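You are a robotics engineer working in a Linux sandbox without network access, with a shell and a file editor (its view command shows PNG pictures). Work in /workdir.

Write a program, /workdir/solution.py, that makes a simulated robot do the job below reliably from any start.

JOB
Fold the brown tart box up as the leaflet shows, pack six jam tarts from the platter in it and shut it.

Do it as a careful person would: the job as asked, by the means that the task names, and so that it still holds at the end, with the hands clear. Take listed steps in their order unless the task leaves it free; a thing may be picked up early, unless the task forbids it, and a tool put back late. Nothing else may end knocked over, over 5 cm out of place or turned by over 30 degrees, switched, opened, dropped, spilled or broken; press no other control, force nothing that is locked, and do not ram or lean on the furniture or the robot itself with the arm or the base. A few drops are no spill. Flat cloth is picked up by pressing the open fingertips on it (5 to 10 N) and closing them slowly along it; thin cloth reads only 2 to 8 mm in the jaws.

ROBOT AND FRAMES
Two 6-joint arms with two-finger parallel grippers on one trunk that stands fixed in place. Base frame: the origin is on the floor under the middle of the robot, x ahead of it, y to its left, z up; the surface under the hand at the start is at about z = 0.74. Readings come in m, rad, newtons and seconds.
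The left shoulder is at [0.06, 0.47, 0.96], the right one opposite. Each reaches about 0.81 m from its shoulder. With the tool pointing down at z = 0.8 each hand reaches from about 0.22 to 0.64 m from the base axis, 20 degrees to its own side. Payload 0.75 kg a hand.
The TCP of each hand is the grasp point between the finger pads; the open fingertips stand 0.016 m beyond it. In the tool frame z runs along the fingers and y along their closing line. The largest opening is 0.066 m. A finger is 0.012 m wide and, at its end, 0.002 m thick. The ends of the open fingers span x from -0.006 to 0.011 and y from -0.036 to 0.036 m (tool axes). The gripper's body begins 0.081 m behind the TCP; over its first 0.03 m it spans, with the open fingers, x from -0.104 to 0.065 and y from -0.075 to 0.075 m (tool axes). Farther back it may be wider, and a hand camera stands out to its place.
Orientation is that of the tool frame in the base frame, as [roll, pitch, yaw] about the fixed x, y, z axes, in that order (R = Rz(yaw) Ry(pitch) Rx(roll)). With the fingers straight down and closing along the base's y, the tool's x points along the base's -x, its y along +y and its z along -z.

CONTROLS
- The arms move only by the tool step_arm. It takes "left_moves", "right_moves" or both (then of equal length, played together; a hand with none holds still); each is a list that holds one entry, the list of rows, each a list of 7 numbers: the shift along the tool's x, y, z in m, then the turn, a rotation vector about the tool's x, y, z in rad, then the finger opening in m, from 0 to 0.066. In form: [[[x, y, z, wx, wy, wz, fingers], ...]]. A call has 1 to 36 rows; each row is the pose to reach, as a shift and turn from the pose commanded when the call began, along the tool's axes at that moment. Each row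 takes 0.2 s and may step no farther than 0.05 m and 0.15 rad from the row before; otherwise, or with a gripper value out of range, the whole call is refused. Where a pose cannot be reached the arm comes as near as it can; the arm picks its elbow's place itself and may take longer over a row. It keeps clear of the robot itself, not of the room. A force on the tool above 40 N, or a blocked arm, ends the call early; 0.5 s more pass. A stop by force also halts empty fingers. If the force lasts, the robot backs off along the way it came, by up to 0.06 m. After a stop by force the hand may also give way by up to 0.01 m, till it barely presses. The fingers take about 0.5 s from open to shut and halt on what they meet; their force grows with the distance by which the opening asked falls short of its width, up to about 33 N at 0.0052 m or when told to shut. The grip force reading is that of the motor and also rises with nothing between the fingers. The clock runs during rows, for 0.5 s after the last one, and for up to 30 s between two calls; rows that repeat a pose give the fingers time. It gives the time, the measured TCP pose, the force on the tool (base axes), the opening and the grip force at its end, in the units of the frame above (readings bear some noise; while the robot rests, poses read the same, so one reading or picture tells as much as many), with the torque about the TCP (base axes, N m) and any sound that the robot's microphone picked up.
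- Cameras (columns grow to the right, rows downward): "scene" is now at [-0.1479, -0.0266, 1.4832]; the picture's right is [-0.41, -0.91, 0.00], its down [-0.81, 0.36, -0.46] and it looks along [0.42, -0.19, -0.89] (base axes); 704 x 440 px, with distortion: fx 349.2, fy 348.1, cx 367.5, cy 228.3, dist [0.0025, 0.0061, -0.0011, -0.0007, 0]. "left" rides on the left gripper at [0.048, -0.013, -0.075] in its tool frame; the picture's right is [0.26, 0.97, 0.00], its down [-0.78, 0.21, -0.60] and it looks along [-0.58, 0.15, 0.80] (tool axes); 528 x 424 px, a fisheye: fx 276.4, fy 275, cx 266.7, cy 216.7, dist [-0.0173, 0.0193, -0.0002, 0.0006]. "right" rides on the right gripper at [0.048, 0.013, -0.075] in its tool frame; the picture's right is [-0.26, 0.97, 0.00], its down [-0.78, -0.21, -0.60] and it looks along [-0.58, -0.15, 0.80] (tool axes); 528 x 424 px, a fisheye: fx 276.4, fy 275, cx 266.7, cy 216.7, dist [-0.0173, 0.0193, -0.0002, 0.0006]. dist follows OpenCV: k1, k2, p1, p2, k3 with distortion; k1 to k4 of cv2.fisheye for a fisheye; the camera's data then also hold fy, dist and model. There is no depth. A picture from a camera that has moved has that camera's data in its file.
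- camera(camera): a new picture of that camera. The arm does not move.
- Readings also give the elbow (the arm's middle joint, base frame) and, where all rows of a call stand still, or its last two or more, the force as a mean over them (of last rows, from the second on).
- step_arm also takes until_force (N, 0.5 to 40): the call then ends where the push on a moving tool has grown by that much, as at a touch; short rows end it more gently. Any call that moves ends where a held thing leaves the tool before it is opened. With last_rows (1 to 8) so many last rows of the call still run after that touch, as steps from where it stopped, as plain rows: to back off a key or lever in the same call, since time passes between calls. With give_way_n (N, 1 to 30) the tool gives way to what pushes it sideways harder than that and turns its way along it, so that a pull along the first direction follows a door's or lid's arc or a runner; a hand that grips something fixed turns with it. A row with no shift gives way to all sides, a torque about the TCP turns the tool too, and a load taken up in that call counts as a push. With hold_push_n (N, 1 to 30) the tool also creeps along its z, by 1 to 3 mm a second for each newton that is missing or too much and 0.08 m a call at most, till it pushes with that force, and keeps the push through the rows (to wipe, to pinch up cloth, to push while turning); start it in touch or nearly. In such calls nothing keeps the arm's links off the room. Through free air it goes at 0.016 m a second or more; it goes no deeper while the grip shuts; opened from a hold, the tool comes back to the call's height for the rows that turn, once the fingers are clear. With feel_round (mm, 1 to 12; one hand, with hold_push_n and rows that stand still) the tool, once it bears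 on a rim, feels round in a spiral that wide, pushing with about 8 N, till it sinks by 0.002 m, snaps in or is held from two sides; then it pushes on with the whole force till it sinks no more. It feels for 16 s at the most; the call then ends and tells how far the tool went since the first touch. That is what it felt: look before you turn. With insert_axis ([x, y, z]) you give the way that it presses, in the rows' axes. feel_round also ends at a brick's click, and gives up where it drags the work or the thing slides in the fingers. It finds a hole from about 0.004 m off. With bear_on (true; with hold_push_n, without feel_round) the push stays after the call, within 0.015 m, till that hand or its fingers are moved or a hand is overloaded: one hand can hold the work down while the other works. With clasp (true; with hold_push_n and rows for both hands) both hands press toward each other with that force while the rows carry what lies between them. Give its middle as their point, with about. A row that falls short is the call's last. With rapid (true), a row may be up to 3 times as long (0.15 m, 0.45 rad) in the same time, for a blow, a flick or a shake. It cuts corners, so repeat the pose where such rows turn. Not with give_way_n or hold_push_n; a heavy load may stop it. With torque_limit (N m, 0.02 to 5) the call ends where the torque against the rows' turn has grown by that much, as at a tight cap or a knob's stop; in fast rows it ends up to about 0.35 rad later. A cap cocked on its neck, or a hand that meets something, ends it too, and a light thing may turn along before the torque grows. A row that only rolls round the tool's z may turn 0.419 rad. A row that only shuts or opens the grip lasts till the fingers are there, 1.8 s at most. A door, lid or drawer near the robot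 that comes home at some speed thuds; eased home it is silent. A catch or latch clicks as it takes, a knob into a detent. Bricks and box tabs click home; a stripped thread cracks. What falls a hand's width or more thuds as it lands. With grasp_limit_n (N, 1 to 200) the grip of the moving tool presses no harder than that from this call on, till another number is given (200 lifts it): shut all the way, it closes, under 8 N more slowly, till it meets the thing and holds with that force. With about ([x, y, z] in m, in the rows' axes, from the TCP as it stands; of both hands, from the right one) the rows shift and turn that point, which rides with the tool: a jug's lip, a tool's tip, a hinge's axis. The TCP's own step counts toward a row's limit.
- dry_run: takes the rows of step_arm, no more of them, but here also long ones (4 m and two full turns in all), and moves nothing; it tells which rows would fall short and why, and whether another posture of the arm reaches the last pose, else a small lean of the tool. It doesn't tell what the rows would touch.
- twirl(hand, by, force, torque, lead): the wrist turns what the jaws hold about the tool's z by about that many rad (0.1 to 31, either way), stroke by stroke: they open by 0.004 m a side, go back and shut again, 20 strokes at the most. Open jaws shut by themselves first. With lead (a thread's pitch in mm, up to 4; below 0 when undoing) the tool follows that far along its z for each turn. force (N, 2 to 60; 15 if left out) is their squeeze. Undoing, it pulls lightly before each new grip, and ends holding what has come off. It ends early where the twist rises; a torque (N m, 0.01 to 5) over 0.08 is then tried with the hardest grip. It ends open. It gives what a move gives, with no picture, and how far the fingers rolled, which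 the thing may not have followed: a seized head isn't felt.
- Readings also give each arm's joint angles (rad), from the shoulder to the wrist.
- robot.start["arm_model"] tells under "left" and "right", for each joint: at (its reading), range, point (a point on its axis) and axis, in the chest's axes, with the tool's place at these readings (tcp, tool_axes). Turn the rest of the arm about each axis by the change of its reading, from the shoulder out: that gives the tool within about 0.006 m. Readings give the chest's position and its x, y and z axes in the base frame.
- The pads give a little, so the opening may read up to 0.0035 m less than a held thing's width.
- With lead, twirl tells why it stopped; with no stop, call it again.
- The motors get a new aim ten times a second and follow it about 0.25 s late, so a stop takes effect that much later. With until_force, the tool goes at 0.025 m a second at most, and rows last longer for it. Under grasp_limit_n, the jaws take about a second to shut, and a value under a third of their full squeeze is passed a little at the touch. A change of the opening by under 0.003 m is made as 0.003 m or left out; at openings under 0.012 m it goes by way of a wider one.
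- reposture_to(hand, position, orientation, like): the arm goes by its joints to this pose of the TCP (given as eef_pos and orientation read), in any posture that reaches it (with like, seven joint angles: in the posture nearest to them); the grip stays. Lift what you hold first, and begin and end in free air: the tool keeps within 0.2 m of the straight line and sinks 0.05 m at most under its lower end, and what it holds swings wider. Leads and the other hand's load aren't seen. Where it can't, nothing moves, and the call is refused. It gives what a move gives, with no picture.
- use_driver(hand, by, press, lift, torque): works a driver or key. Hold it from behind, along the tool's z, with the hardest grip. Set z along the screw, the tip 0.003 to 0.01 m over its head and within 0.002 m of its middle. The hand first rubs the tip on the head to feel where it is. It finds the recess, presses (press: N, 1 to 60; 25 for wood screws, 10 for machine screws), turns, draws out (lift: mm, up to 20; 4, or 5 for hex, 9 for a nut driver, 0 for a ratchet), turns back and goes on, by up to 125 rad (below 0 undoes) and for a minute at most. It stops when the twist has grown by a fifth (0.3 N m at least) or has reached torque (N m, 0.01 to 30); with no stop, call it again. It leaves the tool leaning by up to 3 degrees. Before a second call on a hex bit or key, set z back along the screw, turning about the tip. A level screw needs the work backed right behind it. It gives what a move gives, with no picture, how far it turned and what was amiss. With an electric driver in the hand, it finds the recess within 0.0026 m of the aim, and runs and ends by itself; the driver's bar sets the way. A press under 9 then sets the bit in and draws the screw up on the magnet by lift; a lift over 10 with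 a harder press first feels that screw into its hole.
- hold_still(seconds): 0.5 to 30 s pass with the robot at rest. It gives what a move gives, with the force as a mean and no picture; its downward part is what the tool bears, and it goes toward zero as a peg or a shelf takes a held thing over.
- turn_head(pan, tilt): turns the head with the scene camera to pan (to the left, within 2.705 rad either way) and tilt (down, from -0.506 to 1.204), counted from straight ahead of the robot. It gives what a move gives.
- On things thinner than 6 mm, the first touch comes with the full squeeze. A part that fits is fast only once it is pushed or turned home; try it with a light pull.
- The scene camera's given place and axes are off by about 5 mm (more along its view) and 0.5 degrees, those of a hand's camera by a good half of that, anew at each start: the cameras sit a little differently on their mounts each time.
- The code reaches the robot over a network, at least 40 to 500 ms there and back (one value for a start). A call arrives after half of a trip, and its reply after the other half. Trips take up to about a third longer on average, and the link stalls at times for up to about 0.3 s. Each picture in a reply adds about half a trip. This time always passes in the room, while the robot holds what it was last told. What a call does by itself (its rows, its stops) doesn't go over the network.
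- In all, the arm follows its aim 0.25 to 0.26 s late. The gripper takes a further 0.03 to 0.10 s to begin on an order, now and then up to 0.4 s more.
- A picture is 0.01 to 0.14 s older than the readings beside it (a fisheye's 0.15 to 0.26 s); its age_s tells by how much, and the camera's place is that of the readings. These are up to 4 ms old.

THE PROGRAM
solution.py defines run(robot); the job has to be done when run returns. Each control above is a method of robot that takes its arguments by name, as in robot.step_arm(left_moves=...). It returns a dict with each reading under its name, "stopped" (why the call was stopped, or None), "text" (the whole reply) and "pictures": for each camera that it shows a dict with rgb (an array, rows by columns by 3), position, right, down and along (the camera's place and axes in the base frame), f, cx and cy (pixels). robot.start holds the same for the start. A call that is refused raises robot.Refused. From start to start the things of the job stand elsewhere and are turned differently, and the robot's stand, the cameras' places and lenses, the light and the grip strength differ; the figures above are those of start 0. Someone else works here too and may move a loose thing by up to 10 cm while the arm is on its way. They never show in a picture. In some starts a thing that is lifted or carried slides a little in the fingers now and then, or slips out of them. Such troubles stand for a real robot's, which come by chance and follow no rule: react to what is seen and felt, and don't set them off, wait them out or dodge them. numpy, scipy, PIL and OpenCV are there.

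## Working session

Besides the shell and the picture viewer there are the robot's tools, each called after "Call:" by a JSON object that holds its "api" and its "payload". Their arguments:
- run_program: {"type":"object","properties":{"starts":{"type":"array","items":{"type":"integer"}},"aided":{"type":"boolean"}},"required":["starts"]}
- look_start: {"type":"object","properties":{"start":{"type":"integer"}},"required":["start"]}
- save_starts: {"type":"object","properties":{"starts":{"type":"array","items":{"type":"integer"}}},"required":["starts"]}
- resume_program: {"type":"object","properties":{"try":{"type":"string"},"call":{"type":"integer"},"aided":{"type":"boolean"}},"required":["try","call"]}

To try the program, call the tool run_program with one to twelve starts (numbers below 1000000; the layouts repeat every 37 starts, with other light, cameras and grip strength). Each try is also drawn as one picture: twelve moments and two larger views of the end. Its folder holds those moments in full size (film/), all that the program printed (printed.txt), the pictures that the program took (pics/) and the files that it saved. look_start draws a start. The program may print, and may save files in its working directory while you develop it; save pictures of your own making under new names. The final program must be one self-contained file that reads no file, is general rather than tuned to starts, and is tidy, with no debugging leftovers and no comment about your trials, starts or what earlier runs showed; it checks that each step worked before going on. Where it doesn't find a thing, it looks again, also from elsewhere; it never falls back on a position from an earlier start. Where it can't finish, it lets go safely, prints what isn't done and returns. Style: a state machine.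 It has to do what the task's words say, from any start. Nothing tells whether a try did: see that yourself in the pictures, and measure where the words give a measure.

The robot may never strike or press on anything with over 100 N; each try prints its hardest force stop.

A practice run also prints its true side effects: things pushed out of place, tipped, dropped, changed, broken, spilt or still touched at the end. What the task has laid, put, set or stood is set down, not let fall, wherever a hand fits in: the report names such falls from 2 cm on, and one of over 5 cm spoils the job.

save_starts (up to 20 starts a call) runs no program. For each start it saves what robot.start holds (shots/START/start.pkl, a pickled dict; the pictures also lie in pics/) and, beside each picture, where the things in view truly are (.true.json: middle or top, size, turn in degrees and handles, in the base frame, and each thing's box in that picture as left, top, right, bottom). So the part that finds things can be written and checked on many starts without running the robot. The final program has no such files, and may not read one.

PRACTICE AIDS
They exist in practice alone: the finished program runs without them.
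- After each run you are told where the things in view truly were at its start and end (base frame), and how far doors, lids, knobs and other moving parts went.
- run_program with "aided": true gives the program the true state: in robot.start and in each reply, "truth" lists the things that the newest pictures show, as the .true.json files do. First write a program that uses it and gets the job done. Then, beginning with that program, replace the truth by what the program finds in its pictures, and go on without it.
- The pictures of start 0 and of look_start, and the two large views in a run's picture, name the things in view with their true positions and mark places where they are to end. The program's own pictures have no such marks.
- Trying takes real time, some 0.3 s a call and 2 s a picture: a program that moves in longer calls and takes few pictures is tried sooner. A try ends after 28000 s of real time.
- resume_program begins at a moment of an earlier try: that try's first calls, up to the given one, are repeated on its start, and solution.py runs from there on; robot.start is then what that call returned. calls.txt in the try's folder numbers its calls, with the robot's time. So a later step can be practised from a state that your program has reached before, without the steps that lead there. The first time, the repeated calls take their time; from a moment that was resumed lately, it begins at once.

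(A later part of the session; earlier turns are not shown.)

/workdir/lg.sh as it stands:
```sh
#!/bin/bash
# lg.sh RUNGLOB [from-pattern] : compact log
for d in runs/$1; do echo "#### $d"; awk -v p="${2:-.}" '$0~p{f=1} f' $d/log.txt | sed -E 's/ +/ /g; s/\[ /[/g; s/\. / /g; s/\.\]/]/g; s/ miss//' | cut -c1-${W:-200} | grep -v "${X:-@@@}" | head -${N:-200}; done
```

```bash
cd /workdir; cat src/l_front.py; for s in 22 15 18 21; do W=170 N=400 ./lg.sh "151_start$s" "== close_front" | awk '/== fold_lid/{exit} {print}' | grep -v "fit s" | head -70; done
```

```text
# ---------------------------------------------------------------- the double front wall

# The left hand rolls the curled flap up and over with one fingertip, pushes the near side wall in with the other,
# and then turns about the first until it stands astride the wall.  A row holds the front, top and inner folds,
# the fingertip's radius on the inner wall and its x, the hand's lean outward and sideways, its twist, the opening,
# the push on the inner wall and the push across the box.
ROLL = np.array([(15, 1, 57, 20, -66, 37, 10, 2, 66, 0, 0),
                 (19, 3, 75, 20, -66, 33, 16, 6, 66, 2, 0),
                 (32, 5, 84, 20, -66, 26, 26, 13, 66, 3.5, 0),
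                 (60, 6, 87, 20, -65, 16, 34, 18, 66, 4, 0),
                 (61, 6, 87, 20, -62, 16, 36, 18, 42, 4, 1.2),
                 (90, 6, 88, 20, -62, 16, 34, 18, 42, 5, 1.2),
                 (90, 9, 105, 22, -62, 17, 28, 20, 41, 7, 1.2),
                 (90, 9, 107, 23, -62, 18, 24, 15, 62, 7, 0),
                 (90, 9, 107, 23, -62, 22, 18, -30, 66, 7, 0),
                 (90, 9, 107, 23, -62, 26, 14, -90, 66, 7, 0),
                 (90, 9, 110, 23, -62, 27, 14, -90, 34, 7, 0)])
# Then it closes on the wall: the top and inner folds, the radius, the leans, the outer pad's gap and the push.
TUCK = np.array([(9, 110, 25, 27, 14, 4, 7), (15, 130, 26, 22, 15, 1, 8), (30, 135, 26, 13, 18, 0, 8),
                 (57, 123, 26, 5, 21, 1, 7), (57, 123, 22, 4, 21, 1, 10)])


def on_inner_wall(front, top, inner, radius):
    """The y and z of a point on the inner wall's outer face."""
    total = front + top + inner
    return ((FRONT_Y, 1.5) + 43 * heading(front) + 6.8 * heading(front + top) + radius * heading(total)
            + 1.5 * heading(total - 90))


def roll_hold(front, top, inner, radius, x, out, side, twist, width, push, across, lead=0):
    total = front + top + inner
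    along, closing = -unit([-np.tan(side * DEG), np.tan(out * DEG), 1]), rot_z(twist * DEG) @ EX
    normal = np.r_[0, heading(total - 90)]
    tip = np.r_[x, on_inner_wall(front, top, inner, radius)]
    tip += (lead + 5 * abs(tool_axes(along, closing)[:, 0] @ normal)) * normal
    return Hold(tip, along, closing, width, 1, push=np.r_[across, push * heading(min(total + 78, 262))])


def tuck_hold(top, inner, radius, out, side, gap, push):
    (y, z), (along, closing) = on_inner_wall(90, top, inner, radius), leaning(out, side)
    return Hold((-62, y, z), along, -closing, (FRONT_Y + 1.5 + gap - y) / cosd(out), 1, push=-push * EZ)


def astride(width, x=-50, z=9, gap=0, out=7, side=23, **options):
    """The left fingers astride the front wall, with the outer pad's end at a gap from it."""
    along, closing = leaning(out, side)
    return Hold((x, FRONT_Y + 1.5 + gap, z), along, -closing, width, -1, **options)


def ridge_hold(z, push=0):
    """Both right fingertips side by side on the front wall's top."""
    return Hold((48, FRONT_Y - 4.7, z), -unit([np.tan(6 * DEG), np.tan(2 * DEG), 1]), rot_z(122 * DEG) @ EY, 12,
                push=push)


def far_side_reach(y, lean):
    first = side_hold(1, 78, y, lean, 13).opened(26)
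    return Reach("right", [first.drawn_back(55), first, side_hold(1, 91, y, lean, 13)])


FAR_SIDE = Choice(far_side_reach, ((-35, -18), (-45, -25), (-30, -35)))


def front_reaches():
    """The right hand on the far side wall, the left one on the front flap, the right one on the ridge."""
    first = roll_hold(*ROLL[0], lead=12)
    return [FAR_SIDE,
            Reach("left", [first.drawn_back(55), first] + [roll_hold(*row) for row in ROLL[2:]]
                  + [tuck_hold(*TUCK[-1]), astride(38, gap=6), astride(30, gap=6).drawn_back(70)]),
            Reach("right", [ridge_hold(100), ridge_hold(45)])]


def through(rows, hold, count=5):
    return [hold(*row) for a, b in zip(rows, rows[1:]) for row in [*blend(a, b, count), b]]


def roll_rows(angles):
    """The rows of the roll, begun from the folds as they stand."""
    rows = ROLL.copy()
    rows[0, :3] = [angles[fold] for fold in ("front", "top", "inner")]
    rows[1:, :3] = np.maximum(rows[1:, :3], rows[0, :3] + (2, 0, 8))
    for lean in (5, 6, 7):
        rows[:3, lean] = np.interp(rows[:3, :3].sum(1), ROLL[:4, :3].sum(1), ROLL[:4, lean])
    return rows


def roll_front_wall(scene):
    """Raises the front wall over the ears and folds its inner wall down; returns the left hand, which clamps both."""
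    grip, reach = FAR_SIDE.pick(scene)

    def far_side_hold(angle):
        return side_hold(1, angle, *grip, 13, push=36)

    scene.park("left")
    right, side = Work(scene, reach), max(scene.angles["far side"] + 4, 75)
    first = far_side_hold(min(side, scene.angles["far side"] + 8))
    right.approach(first.opened(26).drawn_back(55))
    right.arrive(first.opened(26))
    right.take_card(first)
    right.do([far_side_hold(side)] * 2, rest=2)

    left = Work(scene, front_reaches()[1])
    left.approach(roll_hold(*roll_rows(scene.angles)[0], lead=12).drawn_back(55))
    rows = roll_rows(scene.angles)
    left.arrive(roll_hold(*rows[0], lead=12))
    scene.expect({"front": (50, 15), "top": (15, 15), "inner": (70, 18), "near side": (scene.angles["near side"], 6),
                  **{ear_name(s, 1): (scene.angles[ear_name(s, 1)] + 4, 6) for s in SIDES}})
    left.do(through(rows[:4], roll_hold, 4))
    right.frame = left.frame
    right.do([far_side_hold(a) for a in steps(side, 91, 5)])
    lag = 0.0       # how much farther in the hand is sent, so that its fingertip stays well on the inner wall
    for part, count in ((rows[3:6], 4), (rows[5:7], 4), (rows[6:9], 5), (rows[8:], 5)):
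        holds = through(part, roll_hold, count)
        left.do([hold.moved(-lag * EY) for hold in holds])
        miss = left.fingertip() - holds[-1].middle
        if miss[2] < -8:
            raise Slip("the left hand slid off the inner wall")
        lag = np.clip(lag + miss[1] + 2, 0, 7)
    left.do(through(TUCK[:4], tuck_hold), 12)
    last = tuck_hold(*TUCK[-1])
    left.do([last.but(grip=19)] * 2 + [last.but(grip=0)] * 5)
    for _ in range(5):
        if left.width > 10.5:
            left.do([last.but(grip=0)] * 5)
    if not 7 < left.width < 17:
        raise Trouble("the inner wall didn't fold down against the front wall")
    right.do([far_side_hold(90)], rest=0)
    right.let_go(26, 55)
    scene.expect({"front": (90, 1), "top": (55, 3), "inner": (123, 3), "far side": (88, 2), "near side": (87, 2),
                  "far front ear": (90, 1), "near front ear": (90, 1)})
    return left


class RidgePress:
    """The right hand pressing on the front wall's narrow top, steered so that it stays there."""

    def __init__(self, scene):
        self.work, self.offset = Work(scene, front_reaches()[2]), np.zeros(3)
        self.work.approach(ridge_hold(100), look=False)

    def land(self):
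        self.work.look(5 * MM)
        self.work.arrive(ridge_hold(57))
        self.offset[:] = 0
        self.press(12, 22, 30)

    def press(self, *pushes):
        for push in pushes:
            hold = ridge_hold(47.5, push)
            self.work.do([hold.moved(self.offset)] * 2)
            tip = self.work.fingertip()
            if tip[2] < 42:
                self.work.do([hold.but(push=0).moved(-8 * EY), ridge_hold(100)], rest=2)
                raise Slip("the right hand slid off the front wall")
            self.offset[:2] = np.clip(self.offset[:2] - 0.8 * (tip - hold.middle)[:2], -5, 5)

    def lift(self):
        self.work.do([ridge_hold(47.5, 16).moved(self.offset), ridge_hold(52), ridge_hold(100)], rest=2)


def latch_front_wall(scene, left):
    """Works the tabs down into their slots; True once they have clicked home.

    While the right hand presses, each squeeze of the left brings the tabs over the slots and each easing lets
    them sink."""
    ridge, firm = RidgePress(scene), astride(9.8, out=3, grip=0)
    scene.rig.heard = ""
    for landing in range(3):
        try:
            ridge.land()
            left.frame = scene.frame
            if landing == 0:
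                width = left.width + 6
                left.do([astride(width, -62, 24, out=4, side=21)] * 3)
                left.do([astride(width, x, z, 1, 3, push=-5 * EZ) for x, z in ((-56, 16), (-50, 9))], rest=2)
            for pushes in ((37, 44), (44,), (48,), (52,), (52,)):
                if "click" not in scene.rig.heard:
                    left.do([firm] * 6)
                    ridge.press(*pushes)
                    left.do([astride(12, out=3)] * 4)
            if "click" in scene.rig.heard:
                left.do([astride(30, gap=8)] * 3)
                ridge.press(48, 54)
                ridge.lift()
                left.do([astride(30, gap=8).drawn_back(70)], rest=2)
                return True
            left.do([firm] * 6)
            ridge.lift()
        except Slip:
            left.do([left.last.but(grip=0)] * 4)
    return False
#### runs/151_start22
 359 579.4 == close_front
 359 579.4 > move_box [425 -190 -174.5]
 363 591.4 do r slide_box 1691 [-0.7 0 -3.5] w 27.0/26 sq 0 F [0 1 1]
 367 596.5 do r take_card 1365 [-0.1 1.3 1.5] w 1.9/0 sq 22 F [4 2 0]
 368 597.8 do r slide_box 1694 [0.5 1.3 1 ] w 1.9/0 sq 22 F [5 3 -0]
 369 600.2 do r let_go 1372 [0.3 0 -0 ] w 26.0/26 sq 0 F [0 0 -2]
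 371 600.2 > roll_front_wall
 375 606.0 do r roll_front_wall 2193 [-0.8 -1.3 -3.6] w 26.0/26 sq 0 F [-1 -1 1]
 380 612.3 do r take_card 1365 [-0.2 -0.5 0.5] w 1.9/0 sq 22 F [4 2 0]
 381 613.8 do r roll_front_wall 2195 [0.2 -0.7 0.9] w 1.9/0 sq 22 F [-2 -2 18]
 385 623.0 do l roll_front_wall 2200 [-0.1 0.9 -1.6] w 65.8/66 sq 0 F [-2 2 2]
 390 631.9 do l roll_front_wall 2203 [1.7 3.5 -2.3] w 66.0/66 sq 0 F [-2 7 4]
 391 633.5 do r roll_front_wall 2205 [0.7 0.4 0.3] w 2.1/0 sq 22 F [2 1 22]
 392 636.9 do l roll_front_wall 2209 [-3.2 1.5 -7.7] w 42.4/42 sq 0 F [-4 6 2]
 393 639.0 do l roll_front_wall 2209 [-5 2.1 -9.7] w 42.4/41 sq 0 F [-4 5 2]
 393 639.0 PRINT Trying again, as the left hand slid off the inner wall.
 398 646.5 == break_creases
 398 646.5 == close_front
 398 646.5 > roll_front_wall
 403 660.6 do r roll_front_wall 2193 [-0.5 -0.7 -1.3] w 26.1/26 sq 0 F [1 0 1]
 408 666.9 do r take_card 1365 [0.9 -0.1 -0.6] w 1.9/0 sq 22 F [-4 -2 2]
 409 668.4 do r roll_front_wall 2195 [1.6 -0.2 -0.4] w 2.1/0 sq 22 F [1 1 22]
 413 678.4 do l roll_front_wall 2200 [-1.6 -1.2 -0.2] w 66.0/66 sq 0 F [-3 3 1]
 416 685.0 do l roll_front_wall 2203 [1.1 3.1 -2.1] w 66.0/66 sq 0 F [-2 7 3]
 417 686.7 do r roll_front_wall 2205 [0.7 0.5 -0.6] w 2.1/0 sq 22 F [2 3 18]
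 418 690.0 do l roll_front_wall 2209 [-3.3 1.5 -7.3] w 42.3/42 sq 1 F [-5 7 3]
 419 692.1 do l roll_front_wall 2209 [-5.1 1.7 -8.5] w 42.3/41 sq 0 F [-4 5 2]
 419 692.1 PRINT Trying again, as the left hand slid off the inner wall.
 424 699.7 == break_creases
 424 699.7 == close_front
 424 699.7 > roll_front_wall
 429 711.7 do r roll_front_wall 2193 [-1.6 0.2 -0.3] w 26.0/26 sq 0 F [1 -1 1]
 432 715.8 do r take_card 1365 [-2 -0.5 0.8] w 1.9/0 sq 22 F [1 1 -0]
 433 717.2 do r roll_front_wall 2195 [-1.5 -1.4 0.9] w 1.9/0 sq 22 F [-1 -1 18]
 437 725.8 do l roll_front_wall 2200 [-0.1 -0.8 -0.5] w 66.0/66 sq 0 F [-4 3 1]
 442 734.5 do l roll_front_wall 2203 [0.9 3.1 -2 ] w 66.0/66 sq 0 F [-3 7 3]
 443 736.2 do r roll_front_wall 2205 [0.5 0.4 0.7] w 2.1/0 sq 22 F [1 1 21]
 444 739.5 do l roll_front_wall 2209 [-0.1 3 -2.6] w 42.6/42 sq 2 F [-7 7 6]
 445 741.6 do l roll_front_wall 2209 [0.3 -0.1 -1.4] w 42.1/41 sq 0 F [-5 4 5]
 446 746.3 do l roll_front_wall 2209 [-0.8 -1.2 3 ] w 65.8/66 sq 2 F [2 -2 2]
 447 751.5 ! step_arm ['stopped in row 20 (left hand): the held thing left the tool; the commanded pose is now the measured one']
 447 751.5 do l roll_front_wall 2209 [-1.4 -4.5 0.5] w 34.3/34 sq 0 F [-5 5 7]
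 448 756.6 do l roll_front_wall 2214 [1 -4.7 7.4] w 16.2/10 sq 10 F [-3 3 11]
 449 759.5 do l roll_front_wall 2216 [-2.1 0.3 -4.6] w 11.8/0 sq 22 F [-1 2 6]
 450 761.4 do l roll_front_wall 2219 [-2.2 1.4 -5.8] w 9.3/0 sq 22 F [-2 2 7]
 451 762.4 do r roll_front_wall 2222 [-2.3 1.4 0.7] w 1.9/0 sq 22 F [0 1 20]
 452 765.3 do r let_go 1372 [-1.4 -0.6 -1.4] w 26.0/26 sq 0 F [3 2 -1]
 452 765.3 == latch_front
 452 765.3 > latch_front_wall
 456 770.1 do r land 2238 [0.2 -0.2 -2.2] w 12.0/12 sq 0 F [-0 -0 1]
 461 776.0 do r press 2245 [-0.5 0.8 2.6] w 11.2/12 sq 0 F [-2 -0 10]
 462 777.3 do r press 2245 [-1.2 1.2 2.8] w 11.8/12 sq 0 F [-2 -3 14]
 463 778.6 do r press 2245 [-1.6 1.5 2.7] w 11.4/12 sq 0 F [-0 1 18]
 464 780.1 do l latch_front_wall 2269 [-1.5 3.1 -7.4] w 13.7/14 sq 3 F [-0 0 1]
 465 781.6 do l latch_front_wall 2270 [-2.7 1.3 -3.5] w 13.0/14 sq 2 F [-6 6 6]
 466 783.6 do l latch_front_wall 2273 [-2.4 1.7 -3.3] w 8.5/0 sq 22 F [4 -6 -2]
 467 784.9 do r press 2245 [-1.2 1 1.6] w 10.6/12 sq 0 F [-1 0 25]
 468 786.2 do r press 2245 [-0.9 0.6 1.6] w 10.9/12 sq 0 F [-3 -2 26]
 469 787.9 do l latch_front_wall 2275 [-0.3 1.8 -3.4] w 11.7/12 sq 0 F [0 0 1]
 470 790.0 do l latch_front_wall 2273 [-0.4 1.2 -3.3] w 8.5/0 sq 22 F [7 -7 -3]
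 471 791.3 do r press 2245 [-0.7 0.8 1.4] w 11.1/12 sq 0 F [-2 -2 26]
 472 793.0 do l latch_front_wall 2275 [-1.5 1.9 -3.7] w 11.5/12 sq 0 F [-4 5 1]
 473 795.0 do l latch_front_wall 2273 [-1.3 1.3 -3.4] w 8.7/0 sq 22 F [8 -8 -2]
 474 796.3 do r press 2245 [-0.4 0.8 0.7] w 10.6/12 sq 0 F [2 2 30]
 475 798.0 ! step_arm ['heard: click, click']
 475 798.0 do l latch_front_wall 2275 [-0.5 2.5 -4.4] w 11.7/12 sq 0 F [-5 6 2]
 476 799.5 do l latch_front_wall 2277 [-0.2 2.8 -4.8] w 29.7/30 sq 0 F [5 -5 -2]
 477 800.7 do r press 2245 [-0.1 0.8 0.6] w 10.8/12 sq 0 F [1 2 30]
 478 802.1 do r press 2245 [0.1 0.7 0.7] w 11.2/12 sq 0 F [-3 -4 30]
#### runs/151_start15
 341 570.7 == close_front
 341 570.7 > roll_front_wall
 345 582.3 do r roll_front_wall 2193 [-2.7 -0.4 -1.4] w 26.8/26 sq 0 F [0 -1 1]
 350 588.5 do r take_card 1365 [-1.7 0 -0.6] w 1.8/0 sq 32 F [4 2 -0]
 351 590.0 do r roll_front_wall 2195 [-1.4 -0.5 -0.7] w 1.9/0 sq 32 F [-1 -0 20]
 355 598.1 do l roll_front_wall 2200 [-1.4 -0.3 -0.6] w 65.5/66 sq 0 F [-0 1 2]
 360 606.9 do l roll_front_wall 2203 [0.1 1.5 -2.5] w 65.8/66 sq 1 F [-2 7 3]
 361 608.6 do r roll_front_wall 2205 [1.7 -0.4 -1.2] w 1.9/0 sq 32 F [1 1 21]
 362 611.9 do l roll_front_wall 2209 [-2.2 3.4 -5.5] w 42.8/42 sq 0 F [-5 9 4]
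 363 614.0 do l roll_front_wall 2209 [-4.9 1.2 -7.3] w 42.4/41 sq 0 F [-4 5 2]
 364 618.8 do l roll_front_wall 2209 [-4.4 1.7 -8.6] w 64.6/66 sq 0 F [3 -5 -2]
 364 618.8 PRINT Trying again, as the left hand slid off the inner wall.
 369 626.4 == break_creases
 369 626.4 == close_front
 369 626.4 > roll_front_wall
 374 643.0 do r roll_front_wall 2193 [-0.2 0.7 -0.3] w 26.0/26 sq 0 F [0 -0 2]
 377 647.1 do r take_card 1365 [1.4 -0.4 1 ] w 1.8/0 sq 32 F [2 1 0]
 378 648.5 do r roll_front_wall 2195 [2.1 -1 0.8] w 1.9/0 sq 33 F [2 2 20]
 382 656.8 do l roll_front_wall 2200 [0.5 -1.6 -0.7] w 64.6/66 sq 0 F [-2 3 2]
 384 662.4 do l roll_front_wall 2203 [0.1 0.7 -2.3] w 64.8/66 sq 1 F [-3 7 3]
 385 664.1 do r roll_front_wall 2205 [1.6 -0.7 0.8] w 1.9/0 sq 32 F [2 2 17]
 386 667.4 do l roll_front_wall 2209 [-2.6 2 -2.8] w 42.1/42 sq 1 F [-5 8 5]
 387 669.4 do l roll_front_wall 2209 [-2.7 -0.2 -1.4] w 42.1/41 sq 1 F [-4 5 6]
 388 674.1 do l roll_front_wall 2209 [-1.5 -1.7 1.6] w 65.5/66 sq 1 F [1 -3 3]
 389 678.9 do l roll_front_wall 2209 [-2.6 -2.1 -0.6] w 33.9/34 sq 0 F [-2 3 5]
 390 684.2 do l roll_front_wall 2214 [-0.2 -5.1 6.2] w 19.8/10 sq 9 F [-1 1 7]
 391 687.0 do l roll_front_wall 2216 [-0.7 -0.5 1.2] w 10.0/0 sq 32 F [-1 2 7]
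 392 687.9 do r roll_front_wall 2222 [-0 -0.7 0.5] w 1.9/0 sq 32 F [0 -0 18]
 393 690.7 do r let_go 1372 [-0.8 -0.8 0.4] w 26.0/26 sq 0 F [4 2 -2]
 393 690.7 == latch_front
 393 690.7 > latch_front_wall
 397 697.5 do r land 2238 [0.5 0.8 0.2] w 11.8/12 sq 0 F [-0 -1 1]
 402 703.1 do r press 2245 [1.2 1.2 2.3] w 11.8/12 sq 0 F [-3 -4 6]
 403 704.4 do r press 2245 [2.3 2.1 2.1] w 11.5/12 sq 0 F [4 5 12]
 404 705.7 do r press 2245 [3.4 2.5 2 ] w 12.2/12 sq 1 F [2 1 14]
 405 707.1 do l latch_front_wall 2269 [-1.7 1.3 -1.5] w 14.9/14 sq 3 F [-4 8 2]
 406 708.7 do l latch_front_wall 2270 [-7.4 -4 1.4] w 14.7/14 sq 2 F [-6 7 7]
 407 710.8 do l latch_front_wall 2273 [-6.5 -3.1 1.2] w 8.4/0 sq 33 F [1 -5 -3]
 408 712.1 do r press 2245 [4.8 -0.3 1.3] w 11.5/12 sq 0 F [2 3 21]
 409 713.4 do r press 2245 [6.2 -2.5 1.3] w 11.7/12 sq 0 F [-1 -2 23]
 410 715.0 do l latch_front_wall 2275 [-5.3 -2 1.6] w 9.5/12 sq 22 F [-6 7 3]
 411 717.1 do l latch_front_wall 2273 [-5.3 -2.9 1.8] w 8.7/0 sq 20 F [2 -7 -1]
 412 718.4 do r press 2245 [7 -4.3 0.8] w 11.5/12 sq 0 F [-3 -5 24]
 413 720.1 do l latch_front_wall 2275 [-1.5 -2.5 1.5] w 11.7/12 sq 0 F [-3 6 1]
 414 722.2 ! step_arm ['heard: click, click']
 414 722.2 do l latch_front_wall 2273 [-1.5 -3.2 1.5] w 8.5/0 sq 32 F [3 -8 -2]
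 415 723.5 do r press 2245 [7.3 -5.7 -0.1] w 11.2/12 sq 0 F [-4 -6 26]
 416 725.1 do l latch_front_wall 2275 [0.2 -1.3 -0.8] w 12.4/12 sq 0 F [-3 5 1]
 417 726.6 do l latch_front_wall 2277 [0.4 0.1 0.3] w 30.4/30 sq 0 F [4 -7 -2]
 418 727.9 do r press 2245 [7.3 -7.2 -0.2] w 11.1/12 sq 0 F [-2 -6 27]
 419 729.2 do r press 2245 [7.5 -6.8 -0.1] w 10.8/12 sq 0 F [-1 -5 31]
 420 731.0 do r lift 2253 [1.9 -0.4 3.7] w 11.8/12 sq 0 F [-0 0 -2]
 421 732.8 do l latch_front_wall 2280 [-1.9 -1 1.3] w 30.4/30 sq 0 F [3 -5 -1]
 421 732.8 < latch_front_wall True
 423 732.8 == check_front
#### runs/151_start18
 350 564.2 == close_front
 350 564.2 > roll_front_wall
 354 573.2 do r roll_front_wall 2193 [-0.5 1.7 -0 ] w 26.7/26 sq 0 F [2 1 1]
 357 577.0 do r take_card 1365 [-0.4 0 0.1] w 1.8/0 sq 33 F [-4 -1 2]
 358 578.4 do r roll_front_wall 2195 [-0.1 -0 0 ] w 1.8/0 sq 33 F [0 0 22]
 362 587.3 do l roll_front_wall 2200 [0.8 -0.1 -0.4] w 65.9/66 sq 0 F [-1 1 2]
 367 595.7 do l roll_front_wall 2203 [0.5 1 -1.2] w 65.9/66 sq 0 F [-3 8 5]
 368 597.3 do r roll_front_wall 2205 [2 -0.6 0.1] w 2.0/0 sq 33 F [2 -0 22]
 369 600.5 do l roll_front_wall 2209 [-3.4 -1.5 1.4] w 42.6/42 sq 2 F [-6 9 8]
 370 602.5 do l roll_front_wall 2209 [-2.3 -3.5 2.3] w 42.3/41 sq 1 F [-4 3 7]
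 371 607.1 do l roll_front_wall 2209 [-1.8 -3.1 2.8] w 65.2/66 sq 1 F [2 -4 3]
 372 611.7 do l roll_front_wall 2209 [-2.2 -2.8 -1.2] w 34.6/34 sq 1 F [-3 4 5]
 373 616.8 do l roll_front_wall 2214 [-0.2 -6.7 6.9] w 20.4/10 sq 9 F [-1 2 8]
 374 619.5 do l roll_front_wall 2216 [-0.6 -2.5 0.6] w 10.5/0 sq 22 F [1 -1 8]
 375 620.8 do r roll_front_wall 2222 [1.7 -0.4 0.1] w 1.8/0 sq 33 F [0 -1 19]
 376 623.6 do r let_go 1372 [0.7 -1.7 -0.3] w 25.8/26 sq 0 F [4 2 -2]
 376 623.6 == latch_front
 376 623.6 > latch_front_wall
 380 629.0 do r land 2238 [-1.8 1.7 -0.6] w 11.8/12 sq 0 F [2 2 2]
 383 632.2 do r press 2245 [-0.9 -0.2 3.2] w 10.8/12 sq 0 F [0 2 12]
 384 633.4 do r press 2245 [-1.6 -0.2 3.2] w 10.9/12 sq 0 F [-7 -7 16]
 385 634.6 do r press 2245 [-2.1 -0 3.2] w 10.8/12 sq 0 F [-6 -7 20]
 386 636.0 do l latch_front_wall 2269 [-2.9 1.8 -1.8] w 13.3/14 sq 4 F [-5 9 2]
 387 637.4 do l latch_front_wall 2270 [-4.9 -3.2 0.4] w 12.6/14 sq 2 F [-6 7 7]
 388 639.4 do l latch_front_wall 2273 [-4.1 -2.9 0.4] w 8.5/0 sq 23 F [3 -8 -1]
 389 640.6 do r press 2245 [-0.9 -1.3 2.1] w 10.9/12 sq 0 F [-6 -6 23]
 390 641.8 do r press 2245 [0.3 -1.7 1.9] w 10.5/12 sq 0 F [-3 -2 29]
 391 643.4 do l latch_front_wall 2275 [-1.8 -1.7 -0.5] w 12.5/12 sq 0 F [-4 6 1]
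 392 645.4 do l latch_front_wall 2273 [-1.5 -2.1 -0.3] w 8.3/0 sq 33 F [5 -9 -3]
 393 646.6 do r press 2245 [1.2 -1.1 1.8] w 11.1/12 sq 0 F [-1 -3 26]
 394 648.2 ! step_arm ['heard: click, click']
 394 648.2 do l latch_front_wall 2275 [-0.8 -0.6 -0.9] w 12.3/12 sq 0 F [-3 6 1]
 395 649.6 do l latch_front_wall 2277 [-1.3 1.2 -0.7] w 30.2/30 sq 0 F [4 -6 -2]
 396 650.8 do r press 2245 [2.8 -2.1 0.5] w 10.6/12 sq 0 F [2 0 30]
 397 652.0 do r press 2245 [4 -3.2 -0.5] w 10.6/12 sq 0 F [3 0 33]
 398 653.8 do r lift 2253 [1.9 0.1 -0.5] w 11.8/12 sq 0 F [-0 -0 -2]
 399 655.4 do l latch_front_wall 2280 [-1.3 -1.4 -1.4] w 30.2/30 sq 0 F [3 -5 -1]
 399 655.4 < latch_front_wall True
 401 655.4 == check_front
#### runs/151_start21
 297 567.6 == close_front
 297 567.6 > roll_front_wall
 301 578.4 do r roll_front_wall 2193 [-2.6 0.7 -1.2] w 27.0/26 sq 0 F [-0 -1 1]
 306 584.8 do r take_card 1365 [-2.1 -1.9 -1.5] w 2.0/0 sq 25 F [0 -1 7]
 307 586.3 do r roll_front_wall 2195 [-1.8 -2 -2 ] w 2.0/0 sq 25 F [-3 -2 22]
 311 594.9 do l roll_front_wall 2200 [-2.2 -1.6 0.4] w 65.5/66 sq 0 F [-3 2 2]
 316 603.9 do l roll_front_wall 2203 [1 1.1 -0.4] w 66.0/66 sq 1 F [-3 8 5]
 317 605.6 do r roll_front_wall 2205 [2 -1 -1.8] w 2.0/0 sq 25 F [4 3 18]
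 318 609.0 do l roll_front_wall 2209 [-0.8 4.2 1.7] w 43.5/42 sq 3 F [-8 13 10]
 319 611.1 do l roll_front_wall 2209 [-0.1 0.2 1.9] w 41.8/41 sq 2 F [-5 7 8]
 320 615.8 do l roll_front_wall 2209 [-1.1 -2.2 5.1] w 65.5/66 sq 1 F [3 -4 2]
 321 620.5 do l roll_front_wall 2209 [-2.3 -2.6 2.5] w 34.8/34 sq 1 F [-3 3 7]
 322 625.7 do l roll_front_wall 2214 [-1.2 -7.5 11 ] w 21.5/10 sq 11 F [-4 4 12]
 323 628.0 do l roll_front_wall 2216 [-1.4 -5.3 6 ] w 16.3/0 sq 16 F [-1 0 12]
 324 630.0 do l roll_front_wall 2219 [-1.3 -5.1 5.7] w 15.8/0 sq 15 F [0 -1 12]
 325 631.9 do l roll_front_wall 2219 [-1.2 -3.5 5.5] w 12.3/0 sq 25 F [-2 3 11]
 326 633.8 do l roll_front_wall 2219 [-1.3 -2.5 4.2] w 10.0/0 sq 22 F [-3 5 11]
 327 634.7 do r roll_front_wall 2222 [1.4 -2.9 -2.5] w 2.0/0 sq 25 F [1 -0 18]
 328 637.6 do r let_go 1372 [1.6 -2.1 -1.8] w 26.0/26 sq 0 F [4 2 -2]
 328 637.6 == latch_front
 328 637.6 > latch_front_wall
 332 643.8 do r land 2238 [-2.9 2.6 -0.9] w 12.0/12 sq 0 F [0 1 2]
 337 649.6 do r press 2245 [0.1 0.2 3 ] w 11.8/12 sq 0 F [0 0 4]
 338 651.0 do r press 2245 [0.6 0.7 2.6] w 11.0/12 sq 0 F [1 1 15]
 339 652.3 do r press 2245 [0.8 0.7 2.5] w 11.8/12 sq 0 F [-0 -0 17]
 340 654.3 do l latch_front_wall 2269 [-3 -0.9 0 ] w 14.5/15 sq 2 F [-3 4 1]
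 341 655.9 do l latch_front_wall 2270 [-4.1 -2 1.4] w 14.0/15 sq 1 F [-5 6 6]
 342 658.0 do l latch_front_wall 2273 [-4.1 -1 1 ] w 8.8/0 sq 24 F [6 -10 -3]
 343 659.3 do r press 2245 [1.2 0.2 1.2] w 11.5/12 sq 0 F [-0 -0 21]
 344 660.6 do r press 2245 [1.7 0 1 ] w 11.0/12 sq 0 F [2 4 25]
 345 662.3 do l latch_front_wall 2275 [-3 1.3 1.8] w 11.8/12 sq 0 F [-4 5 1]
 346 664.4 do l latch_front_wall 2273 [-2.9 2.2 1.6] w 8.5/0 sq 25 F [-0 -0 -4]
 347 665.7 do r press 2245 [2.1 0.8 0.8] w 11.5/12 sq 0 F [2 3 25]
 348 667.5 ! step_arm ['heard: click, click']
 348 667.5 do l latch_front_wall 2275 [-0.1 2.5 0.3] w 12.5/12 sq 0 F [-4 7 2]
 349 669.0 do l latch_front_wall 2277 [-1.2 1.5 0.4] w 29.5/30 sq 0 F [4 -6 -2]
 350 670.3 do r press 2245 [2.5 0.4 -0 ] w 11.5/12 sq 0 F [2 2 27]
 351 671.8 do r press 2245 [3 0.3 -0.3] w 11.2/12 sq 0 F [3 3 31]
 352 673.8 do r lift 2253 [1.6 0 2.3] w 12.0/12 sq 0 F [0 1 -2]
 353 675.5 do l latch_front_wall 2280 [-1.4 -0.2 1.3] w 29.5/30 sq 0 F [4 -6 -1]
 353 675.5 < latch_front_wall True
 355 675.5 == check_front
```

```bash
cd /workdir; for s in 2 16; do echo "#### $s"; grep -n -B9 -A6 "passed its limit" runs/151_start$s/log.txt | grep -v PRINT | sed -E 's/ +/ /g' | cut -c1-210 | head -24; done; grep -B12 -A12 "no room" runs/151_start2/log.txt | sed -E 's/ +/ /g' | cut -c1-200;  W=170 N=400 X="do . " ./lg.sh "151_start33" "== learn_right" | grep -v "fit s" | head -150
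```

```text
#### 2
75- 110 159.2 do r slide_box 1691 miss [-2.5 -0.8 -1.6] w 25.7/26 sq 0 F [-1. -2. 2.]
76- 115 165.1 do r take_card 1365 miss [0.3 1.5 0.8] w 1.8/0 sq 33 F [ 0. -1. -0.]
77- 116 166.7 do r slide_box 1694 miss [1.3 1.5 0.3] w 1.8/0 sq 32 F [-0. -4. 5.]
78- 117 169.1 do r let_go 1372 miss [-2.1 -0.3 -1.8] w 25.7/26 sq 0 F [ 2. 2. -2.]
79- 119 169.1 fit sr [100. 87.] at [ 426.6 -208.5 -5.7] err [10.6 -1.5 0.3] ns68/67 nbe9/8
80- 119 169.1 fit sr [100. 88.] at [ 426.6 -208.5 -5.7] err [10.6 -1.5 0.3] ns68/67 nbe9/8
81- 119 169.1 > pinch_up 1 -1 ear
82- 122 176.3 fit sr [100. 99.] at [ 428. -208.7 -5.7] err [12. -1.7 0.3] ns68/67 nbe9/8
83- 123 178.8 do r pinch_up 1845 miss [-0. -0.8 -2.1] w 64.7/64 sq 0 F [1. 1. 2.]
84: 126 182.0 ! step_arm ['stopped in row 4 (right hand): the force on the tool passed its limit at 40 N (the readings are from after the stop); the commanded pose is now the measured one']
85- 126 182.0 do r pinch_up 1847 miss [-1. -3.8 -0.3] w 64.7/51 sq 0 F [-0. -0. 2.]
87- 130 186.5 fit s [100.] at [ 426.4 -208.4 -6.2] err [11.4 -0.4 -0.2] ns69/67 nbe8/8
88- 130 186.5 == raise_sides
89- 130 186.5 > pinch_up 1 -1 ear
90- 133 188.3 fit sr [99. 99.] at [ 426.9 -209.1 -6.1] err [11.9 -1.1 -0.1] ns69/67 nbe8/8
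91- 134 190.7 do r pinch_up 1845 miss [-1.3 0.6 0.8] w 64.7/64 sq 0 F [1. 1. 1.]
92- 139 197.9 do r pinch_up 1847 miss [ 2. 0.2 -0.4] w 56.2/51 sq 7 F [ 0. 1. 16.]
#### 16
385- 464 793.6 do r take_card 1365 miss [0.5 0.4 1. ] w 1.9/0 sq 33 F [ 3. -3. -1.]
386- 466 802.2 do r fold_by_grip 2344 miss [-0.8 -1.4 -3.3] w 1.9/0 sq 33 F [-3. 1. 1.]
387- 467 805.0 do r let_go 1372 miss [-0.8 -1.9 -3.4] w 27.8/28 sq 0 F [-0. 0. -2.]
388- 469 805.0 fit sr [100. 84.] at [ 405.1 -159.9 -1.4] err [-1.9 -0.9 -0.4] fro89/89 top83/81 inn94/98 bac12 fla48/49 fs89/89 ffe89/90 fbe85 fw54 ns89/89 nfe89/90 nbe88 nw52
389- 469 805.0 == fold_lid
390- 469 805.0 > hold_box_down
391- 469 805.0 > hem_wing 1
392- 472 810.5 fit sr [100. 98.] at [ 406. -160.7 -1.1] err [-1. -1.7 -0.1] fro89/89 top83/81 inn94/98 bac12 fla49 fs89 ffe89/90 fbe85 fw55/55 ns89/89 nfe89/90 nbe88 nw52
393- 473 813.7 do r hem_wing 2369 miss [-0.7 -3.6 -3.7] w 66.0/66 sq 1 F [-2. -0. 4.]
394: 474 818.5 ! step_arm ['stopped in row 21 (right hand): the force on the tool passed its limit at 43 N (the readings are from after the stop); the commanded pose is now the measured on']
395- 474 818.5 do r hem_wing 2371 miss [ 7.2 -3.1 9.8] w 36.5/16 sq 2 F [-0. -1. 5.]
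397- 479 826.3 fit s [99.] at [ 396.2 -164.3 -6.4] err [-1.8 -0.3 -0.4] fro89/89 top83/80 inn94/98 fla49 fs89 ffe89 fbe85/85 fw55/60* ns88 nfe89/90 nbe88 nw51
398- 479 826.3 == fold_lid
399- 479 826.3 > hold_box_down
400- 482 828.1 fit sl [ 98. 100.] at [ 396.7 -165. -6.5] err [-1.3 -1. -0.5] fro89/89 top83/80 inn94/98 fla49 fs89 ffe88/90 fbe85/85 fw55/60* ns88 nfe88/90 nbe88 nw51
401- 483 830.2 do l hold_box_down 1948 miss [-0.9 -0.3 -0.3] w 66.0/64 sq 0 F [-3. 4. 0.]
402- 485 832.7 do l hold_box_down 1949 miss [ 0.2 1.4 -0.2] w 66.0/64 sq 0 F [-3. 2. 19.]
 473 758.9 fit sl [100. 100.] at [ 391.3 -155.6 0.3] err [7.3 2.4 0.3] fro89/89 top85/84 inn94/95 bac20/21 lid-3 fs89/89 ffe89/90 fbe84/85 ns89/89 nfe89/90 nbe92/93
 474 761.0 do l hold_box_down 1948 miss [-2.1 -0.2 -1.1] w 66.0/64 sq 0 F [-4. 3. 2.]
 479 766.9 do l hold_box_down 1949 miss [-1.2 0.5 0.1] w 65.8/64 sq 0 F [-4. 5. 19.]
 479 766.9 > fold_by_grip
 482 772.6 fit sr [100. 64.] at [ 391.6 -155.7 0.4] err [7.6 2.3 0.4] fro89/90 top85/84 inn94/95 bac20 lid-3/-3 fs89/89 ffe89/90 fbe84 ns89/89 nfe89 nbe92
 482 772.6 fit sr [100. 64.] at [ 391.5 -155.5 0.4] err [7.5 2.5 0.4] fro89/90 top85/84 inn94/95 bac20 lid-3/-3 fs89/89 ffe89/90 fbe82 ns89/89 nfe89 nbe92
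 483 775.6 do r fold_by_grip 2341 miss [0.1 0. 1.8] w 28.9/28 sq 0 F [ 5. -2. -3.]
 485 778.5 do r take_card 1365 miss [ 0.4 0.4 -0.6] w 1.8/0 sq 33 F [-4. 1. 2.]
 487 788.1 do r fold_by_grip 2344 miss [ 0.6 -0.3 -0. ] w 1.8/0 sq 33 F [-4. 2. 1.]
 488 790.6 do r let_go 1372 miss [ 2.1 -0.6 -0. ] w 27.8/28 sq 0 F [-4. 2. 1.]
 490 790.6 fit sr [100. 79.] at [ 392.4 -157. 0.5] err [8.4 2. 0.5] fro89/89 top84/84 inn94/95 bac20 fs89/89 ffe89 fbe84 fw53/55 ns89/89 nfe89 nbe92
 490 790.6 == fold_lid
 490 790.6 PRINT Trying again, as there is no room to work on the box.
 495 828.3 fit s [100.] at [ 390.4 -155.9 0.1] err [6.4 4.1 0.1] fro89/89 top84/84 inn94/95 bac21 fs89/89 ffe89 fbe84 fw53/55 ns88/89 nfe89 nbe92
 495 828.3 == fold_lid
 495 828.3 > hold_box_down
 498 830.0 fit sl [100. 100.] at [ 390.9 -156.5 0.1] err [6.9 3.5 0.1] fro89/89 top84/84 inn94/95 bac21 fs89/89 ffe87 fbe83 fw53/55 ns88/89 nfe87 nbe92
 499 832.4 do l hold_box_down 1948 miss [-1.2 0.3 -1.7] w 66.0/64 sq 0 F [-3. 4. 0.]
 504 838.1 do l hold_box_down 1949 miss [-0.2 1. -0.1] w 65.7/64 sq 0 F [-3. 3. 20.]
 504 838.1 > fold_by_grip
 507 843.4 fit sr [100. 77.] at [ 390.9 -157.1 -0. ] err [ 6.9 2.9 -0. ] fro89/90 top84/84 inn94/95 bac20 fs89/89 ffe87 fbe83 fw54 ns88/89 nfe87 nbe92
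 507 843.4 fit sr [100. 77.] at [ 390.8 -157.1 -0. ] err [ 6.8 2.9 -0. ] fro89/90 top84/84 inn94/95 bac20 fs89/89 ffe87 fbe83 fw54 ns88/89 nfe87 nbe92
 508 846.5 do r fold_by_grip 2341 miss [ 1.7 -1.3 0.2] w 27.8/28 sq 0 F [ 0. -1. 2.]
 512 851.4 do r take_card 1365 miss [-1. 0.3 -0.8] w 1.8/0 sq 33 F [ 2. -4. 2.]
 514 861.0 do r fold_by_grip 2344 miss [-0.7 0.6 1.2] w 1.8/0 sq 33 F [-1. 1. 2.]
#### runs/151_start33
 6 9.4 == learn_right_arm
 6 9.4 > calibrate right
 15 21.8 < calibrate 3
 17 26.7 > calibrate right
 26 42.7 < calibrate 3
 26 42.7 == raise_sides
 26 42.7 > pinch_up 1 -1 ear
 42 72.6 == raise_sides
 42 72.6 > pinch_up 1 -1 lever
 57 99.9 == raise_sides
 57 99.9 > pinch_up 1 -1 wall
 70 122.7 == raise_sides
 70 122.7 > pinch_up 1 -1 wall
 81 143.8 == raise_sides
 81 143.8 > crease_side 1 -1
 93 175.8 == raise_sides
 93 175.8 > push_aside leaflet
 116 233.4 > push_aside platter
 134 279.0 > move_box [395 -210 -194.7]
 147 310.4 > pinch_up -1 -1 ear
 162 336.7 == raise_sides
 162 336.7 > move_box [407 -210 -176.7]
 174 360.4 > pinch_up -1 -1 lever
 187 386.4 == raise_sides
 187 386.4 > move_box [410 -225 -284.7]
 223 439.2 > pinch_up -1 -1 wall
 238 462.8 == raise_sides
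 238 462.8 > move_box [407 -210 -176.7]
 274 520.7 > move_box [407 -210 -176.7]
 286 543.3 > crease_side -1 -1
 300 566.6 == raise_sides
 300 566.6 == fold_ears
 300 566.6 > move_box [395 -225 -194.7]
 313 591.4 > sweep_ear -1 -1
 324 613.9 == fold_ears
 324 613.9 > sweep_ear -1 1
 336 635.7 == fold_ears
 336 635.7 > sweep_ear 1 1
 346 656.8 == fold_ears
 346 656.8 > move_box [365 -225 -284.7]
 355 673.3 > sweep_ear 1 -1
 367 694.0 == fold_ears
 367 694.0 == learn_left_arm
 369 698.6 > calibrate left
 375 709.4 < calibrate 2
 375 709.4 == square_back_ears
 375 709.4 > hold_box_down
 380 718.2 > squeeze_ear 1 165
 392 741.3 == square_back_ears
 392 741.3 > hold_box_down
 392 741.3 > squeeze_ear -1 165
 404 766.3 == square_back_ears
 406 775.6 == break_creases
 406 775.6 > move_box [350 -225 -214.9]
 419 796.0 > break_front_crease
 419 796.0 > hold_box_down
 444 843.4 == break_creases
 444 843.4 > move_box [380 -275 -142.4]
 457 862.7 > curl_inner_wall
 470 887.8 == break_creases
 470 887.8 > break_back_crease
 480 914.5 == break_creases
 480 914.5 > move_box [395 -190 -174.5]
 493 935.5 > break_back_crease
 503 957.4 == break_creases
 503 957.4 == close_front
 503 957.4 PRINT Trying again, as there is no room to work on the box.
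 507 977.3 == break_creases
 507 977.3 == close_front
 507 977.3 PRINT Trying again, as there is no room to work on the box.
 510 993.4 == break_creases
 510 993.4 == close_front
 510 993.4 PRINT Trying again, as there is no room to work on the box.
 513 1011.2 == break_creases
 513 1011.2 == close_front
 513 1011.2 PRINT Trying again, as there is no room to work on the box.
 516 1027.9 == break_creases
 516 1027.9 == close_front
 516 1027.9 PRINT Giving up: the front wall is not latched, and nothing after that is done.
 519 1035.0 END
```

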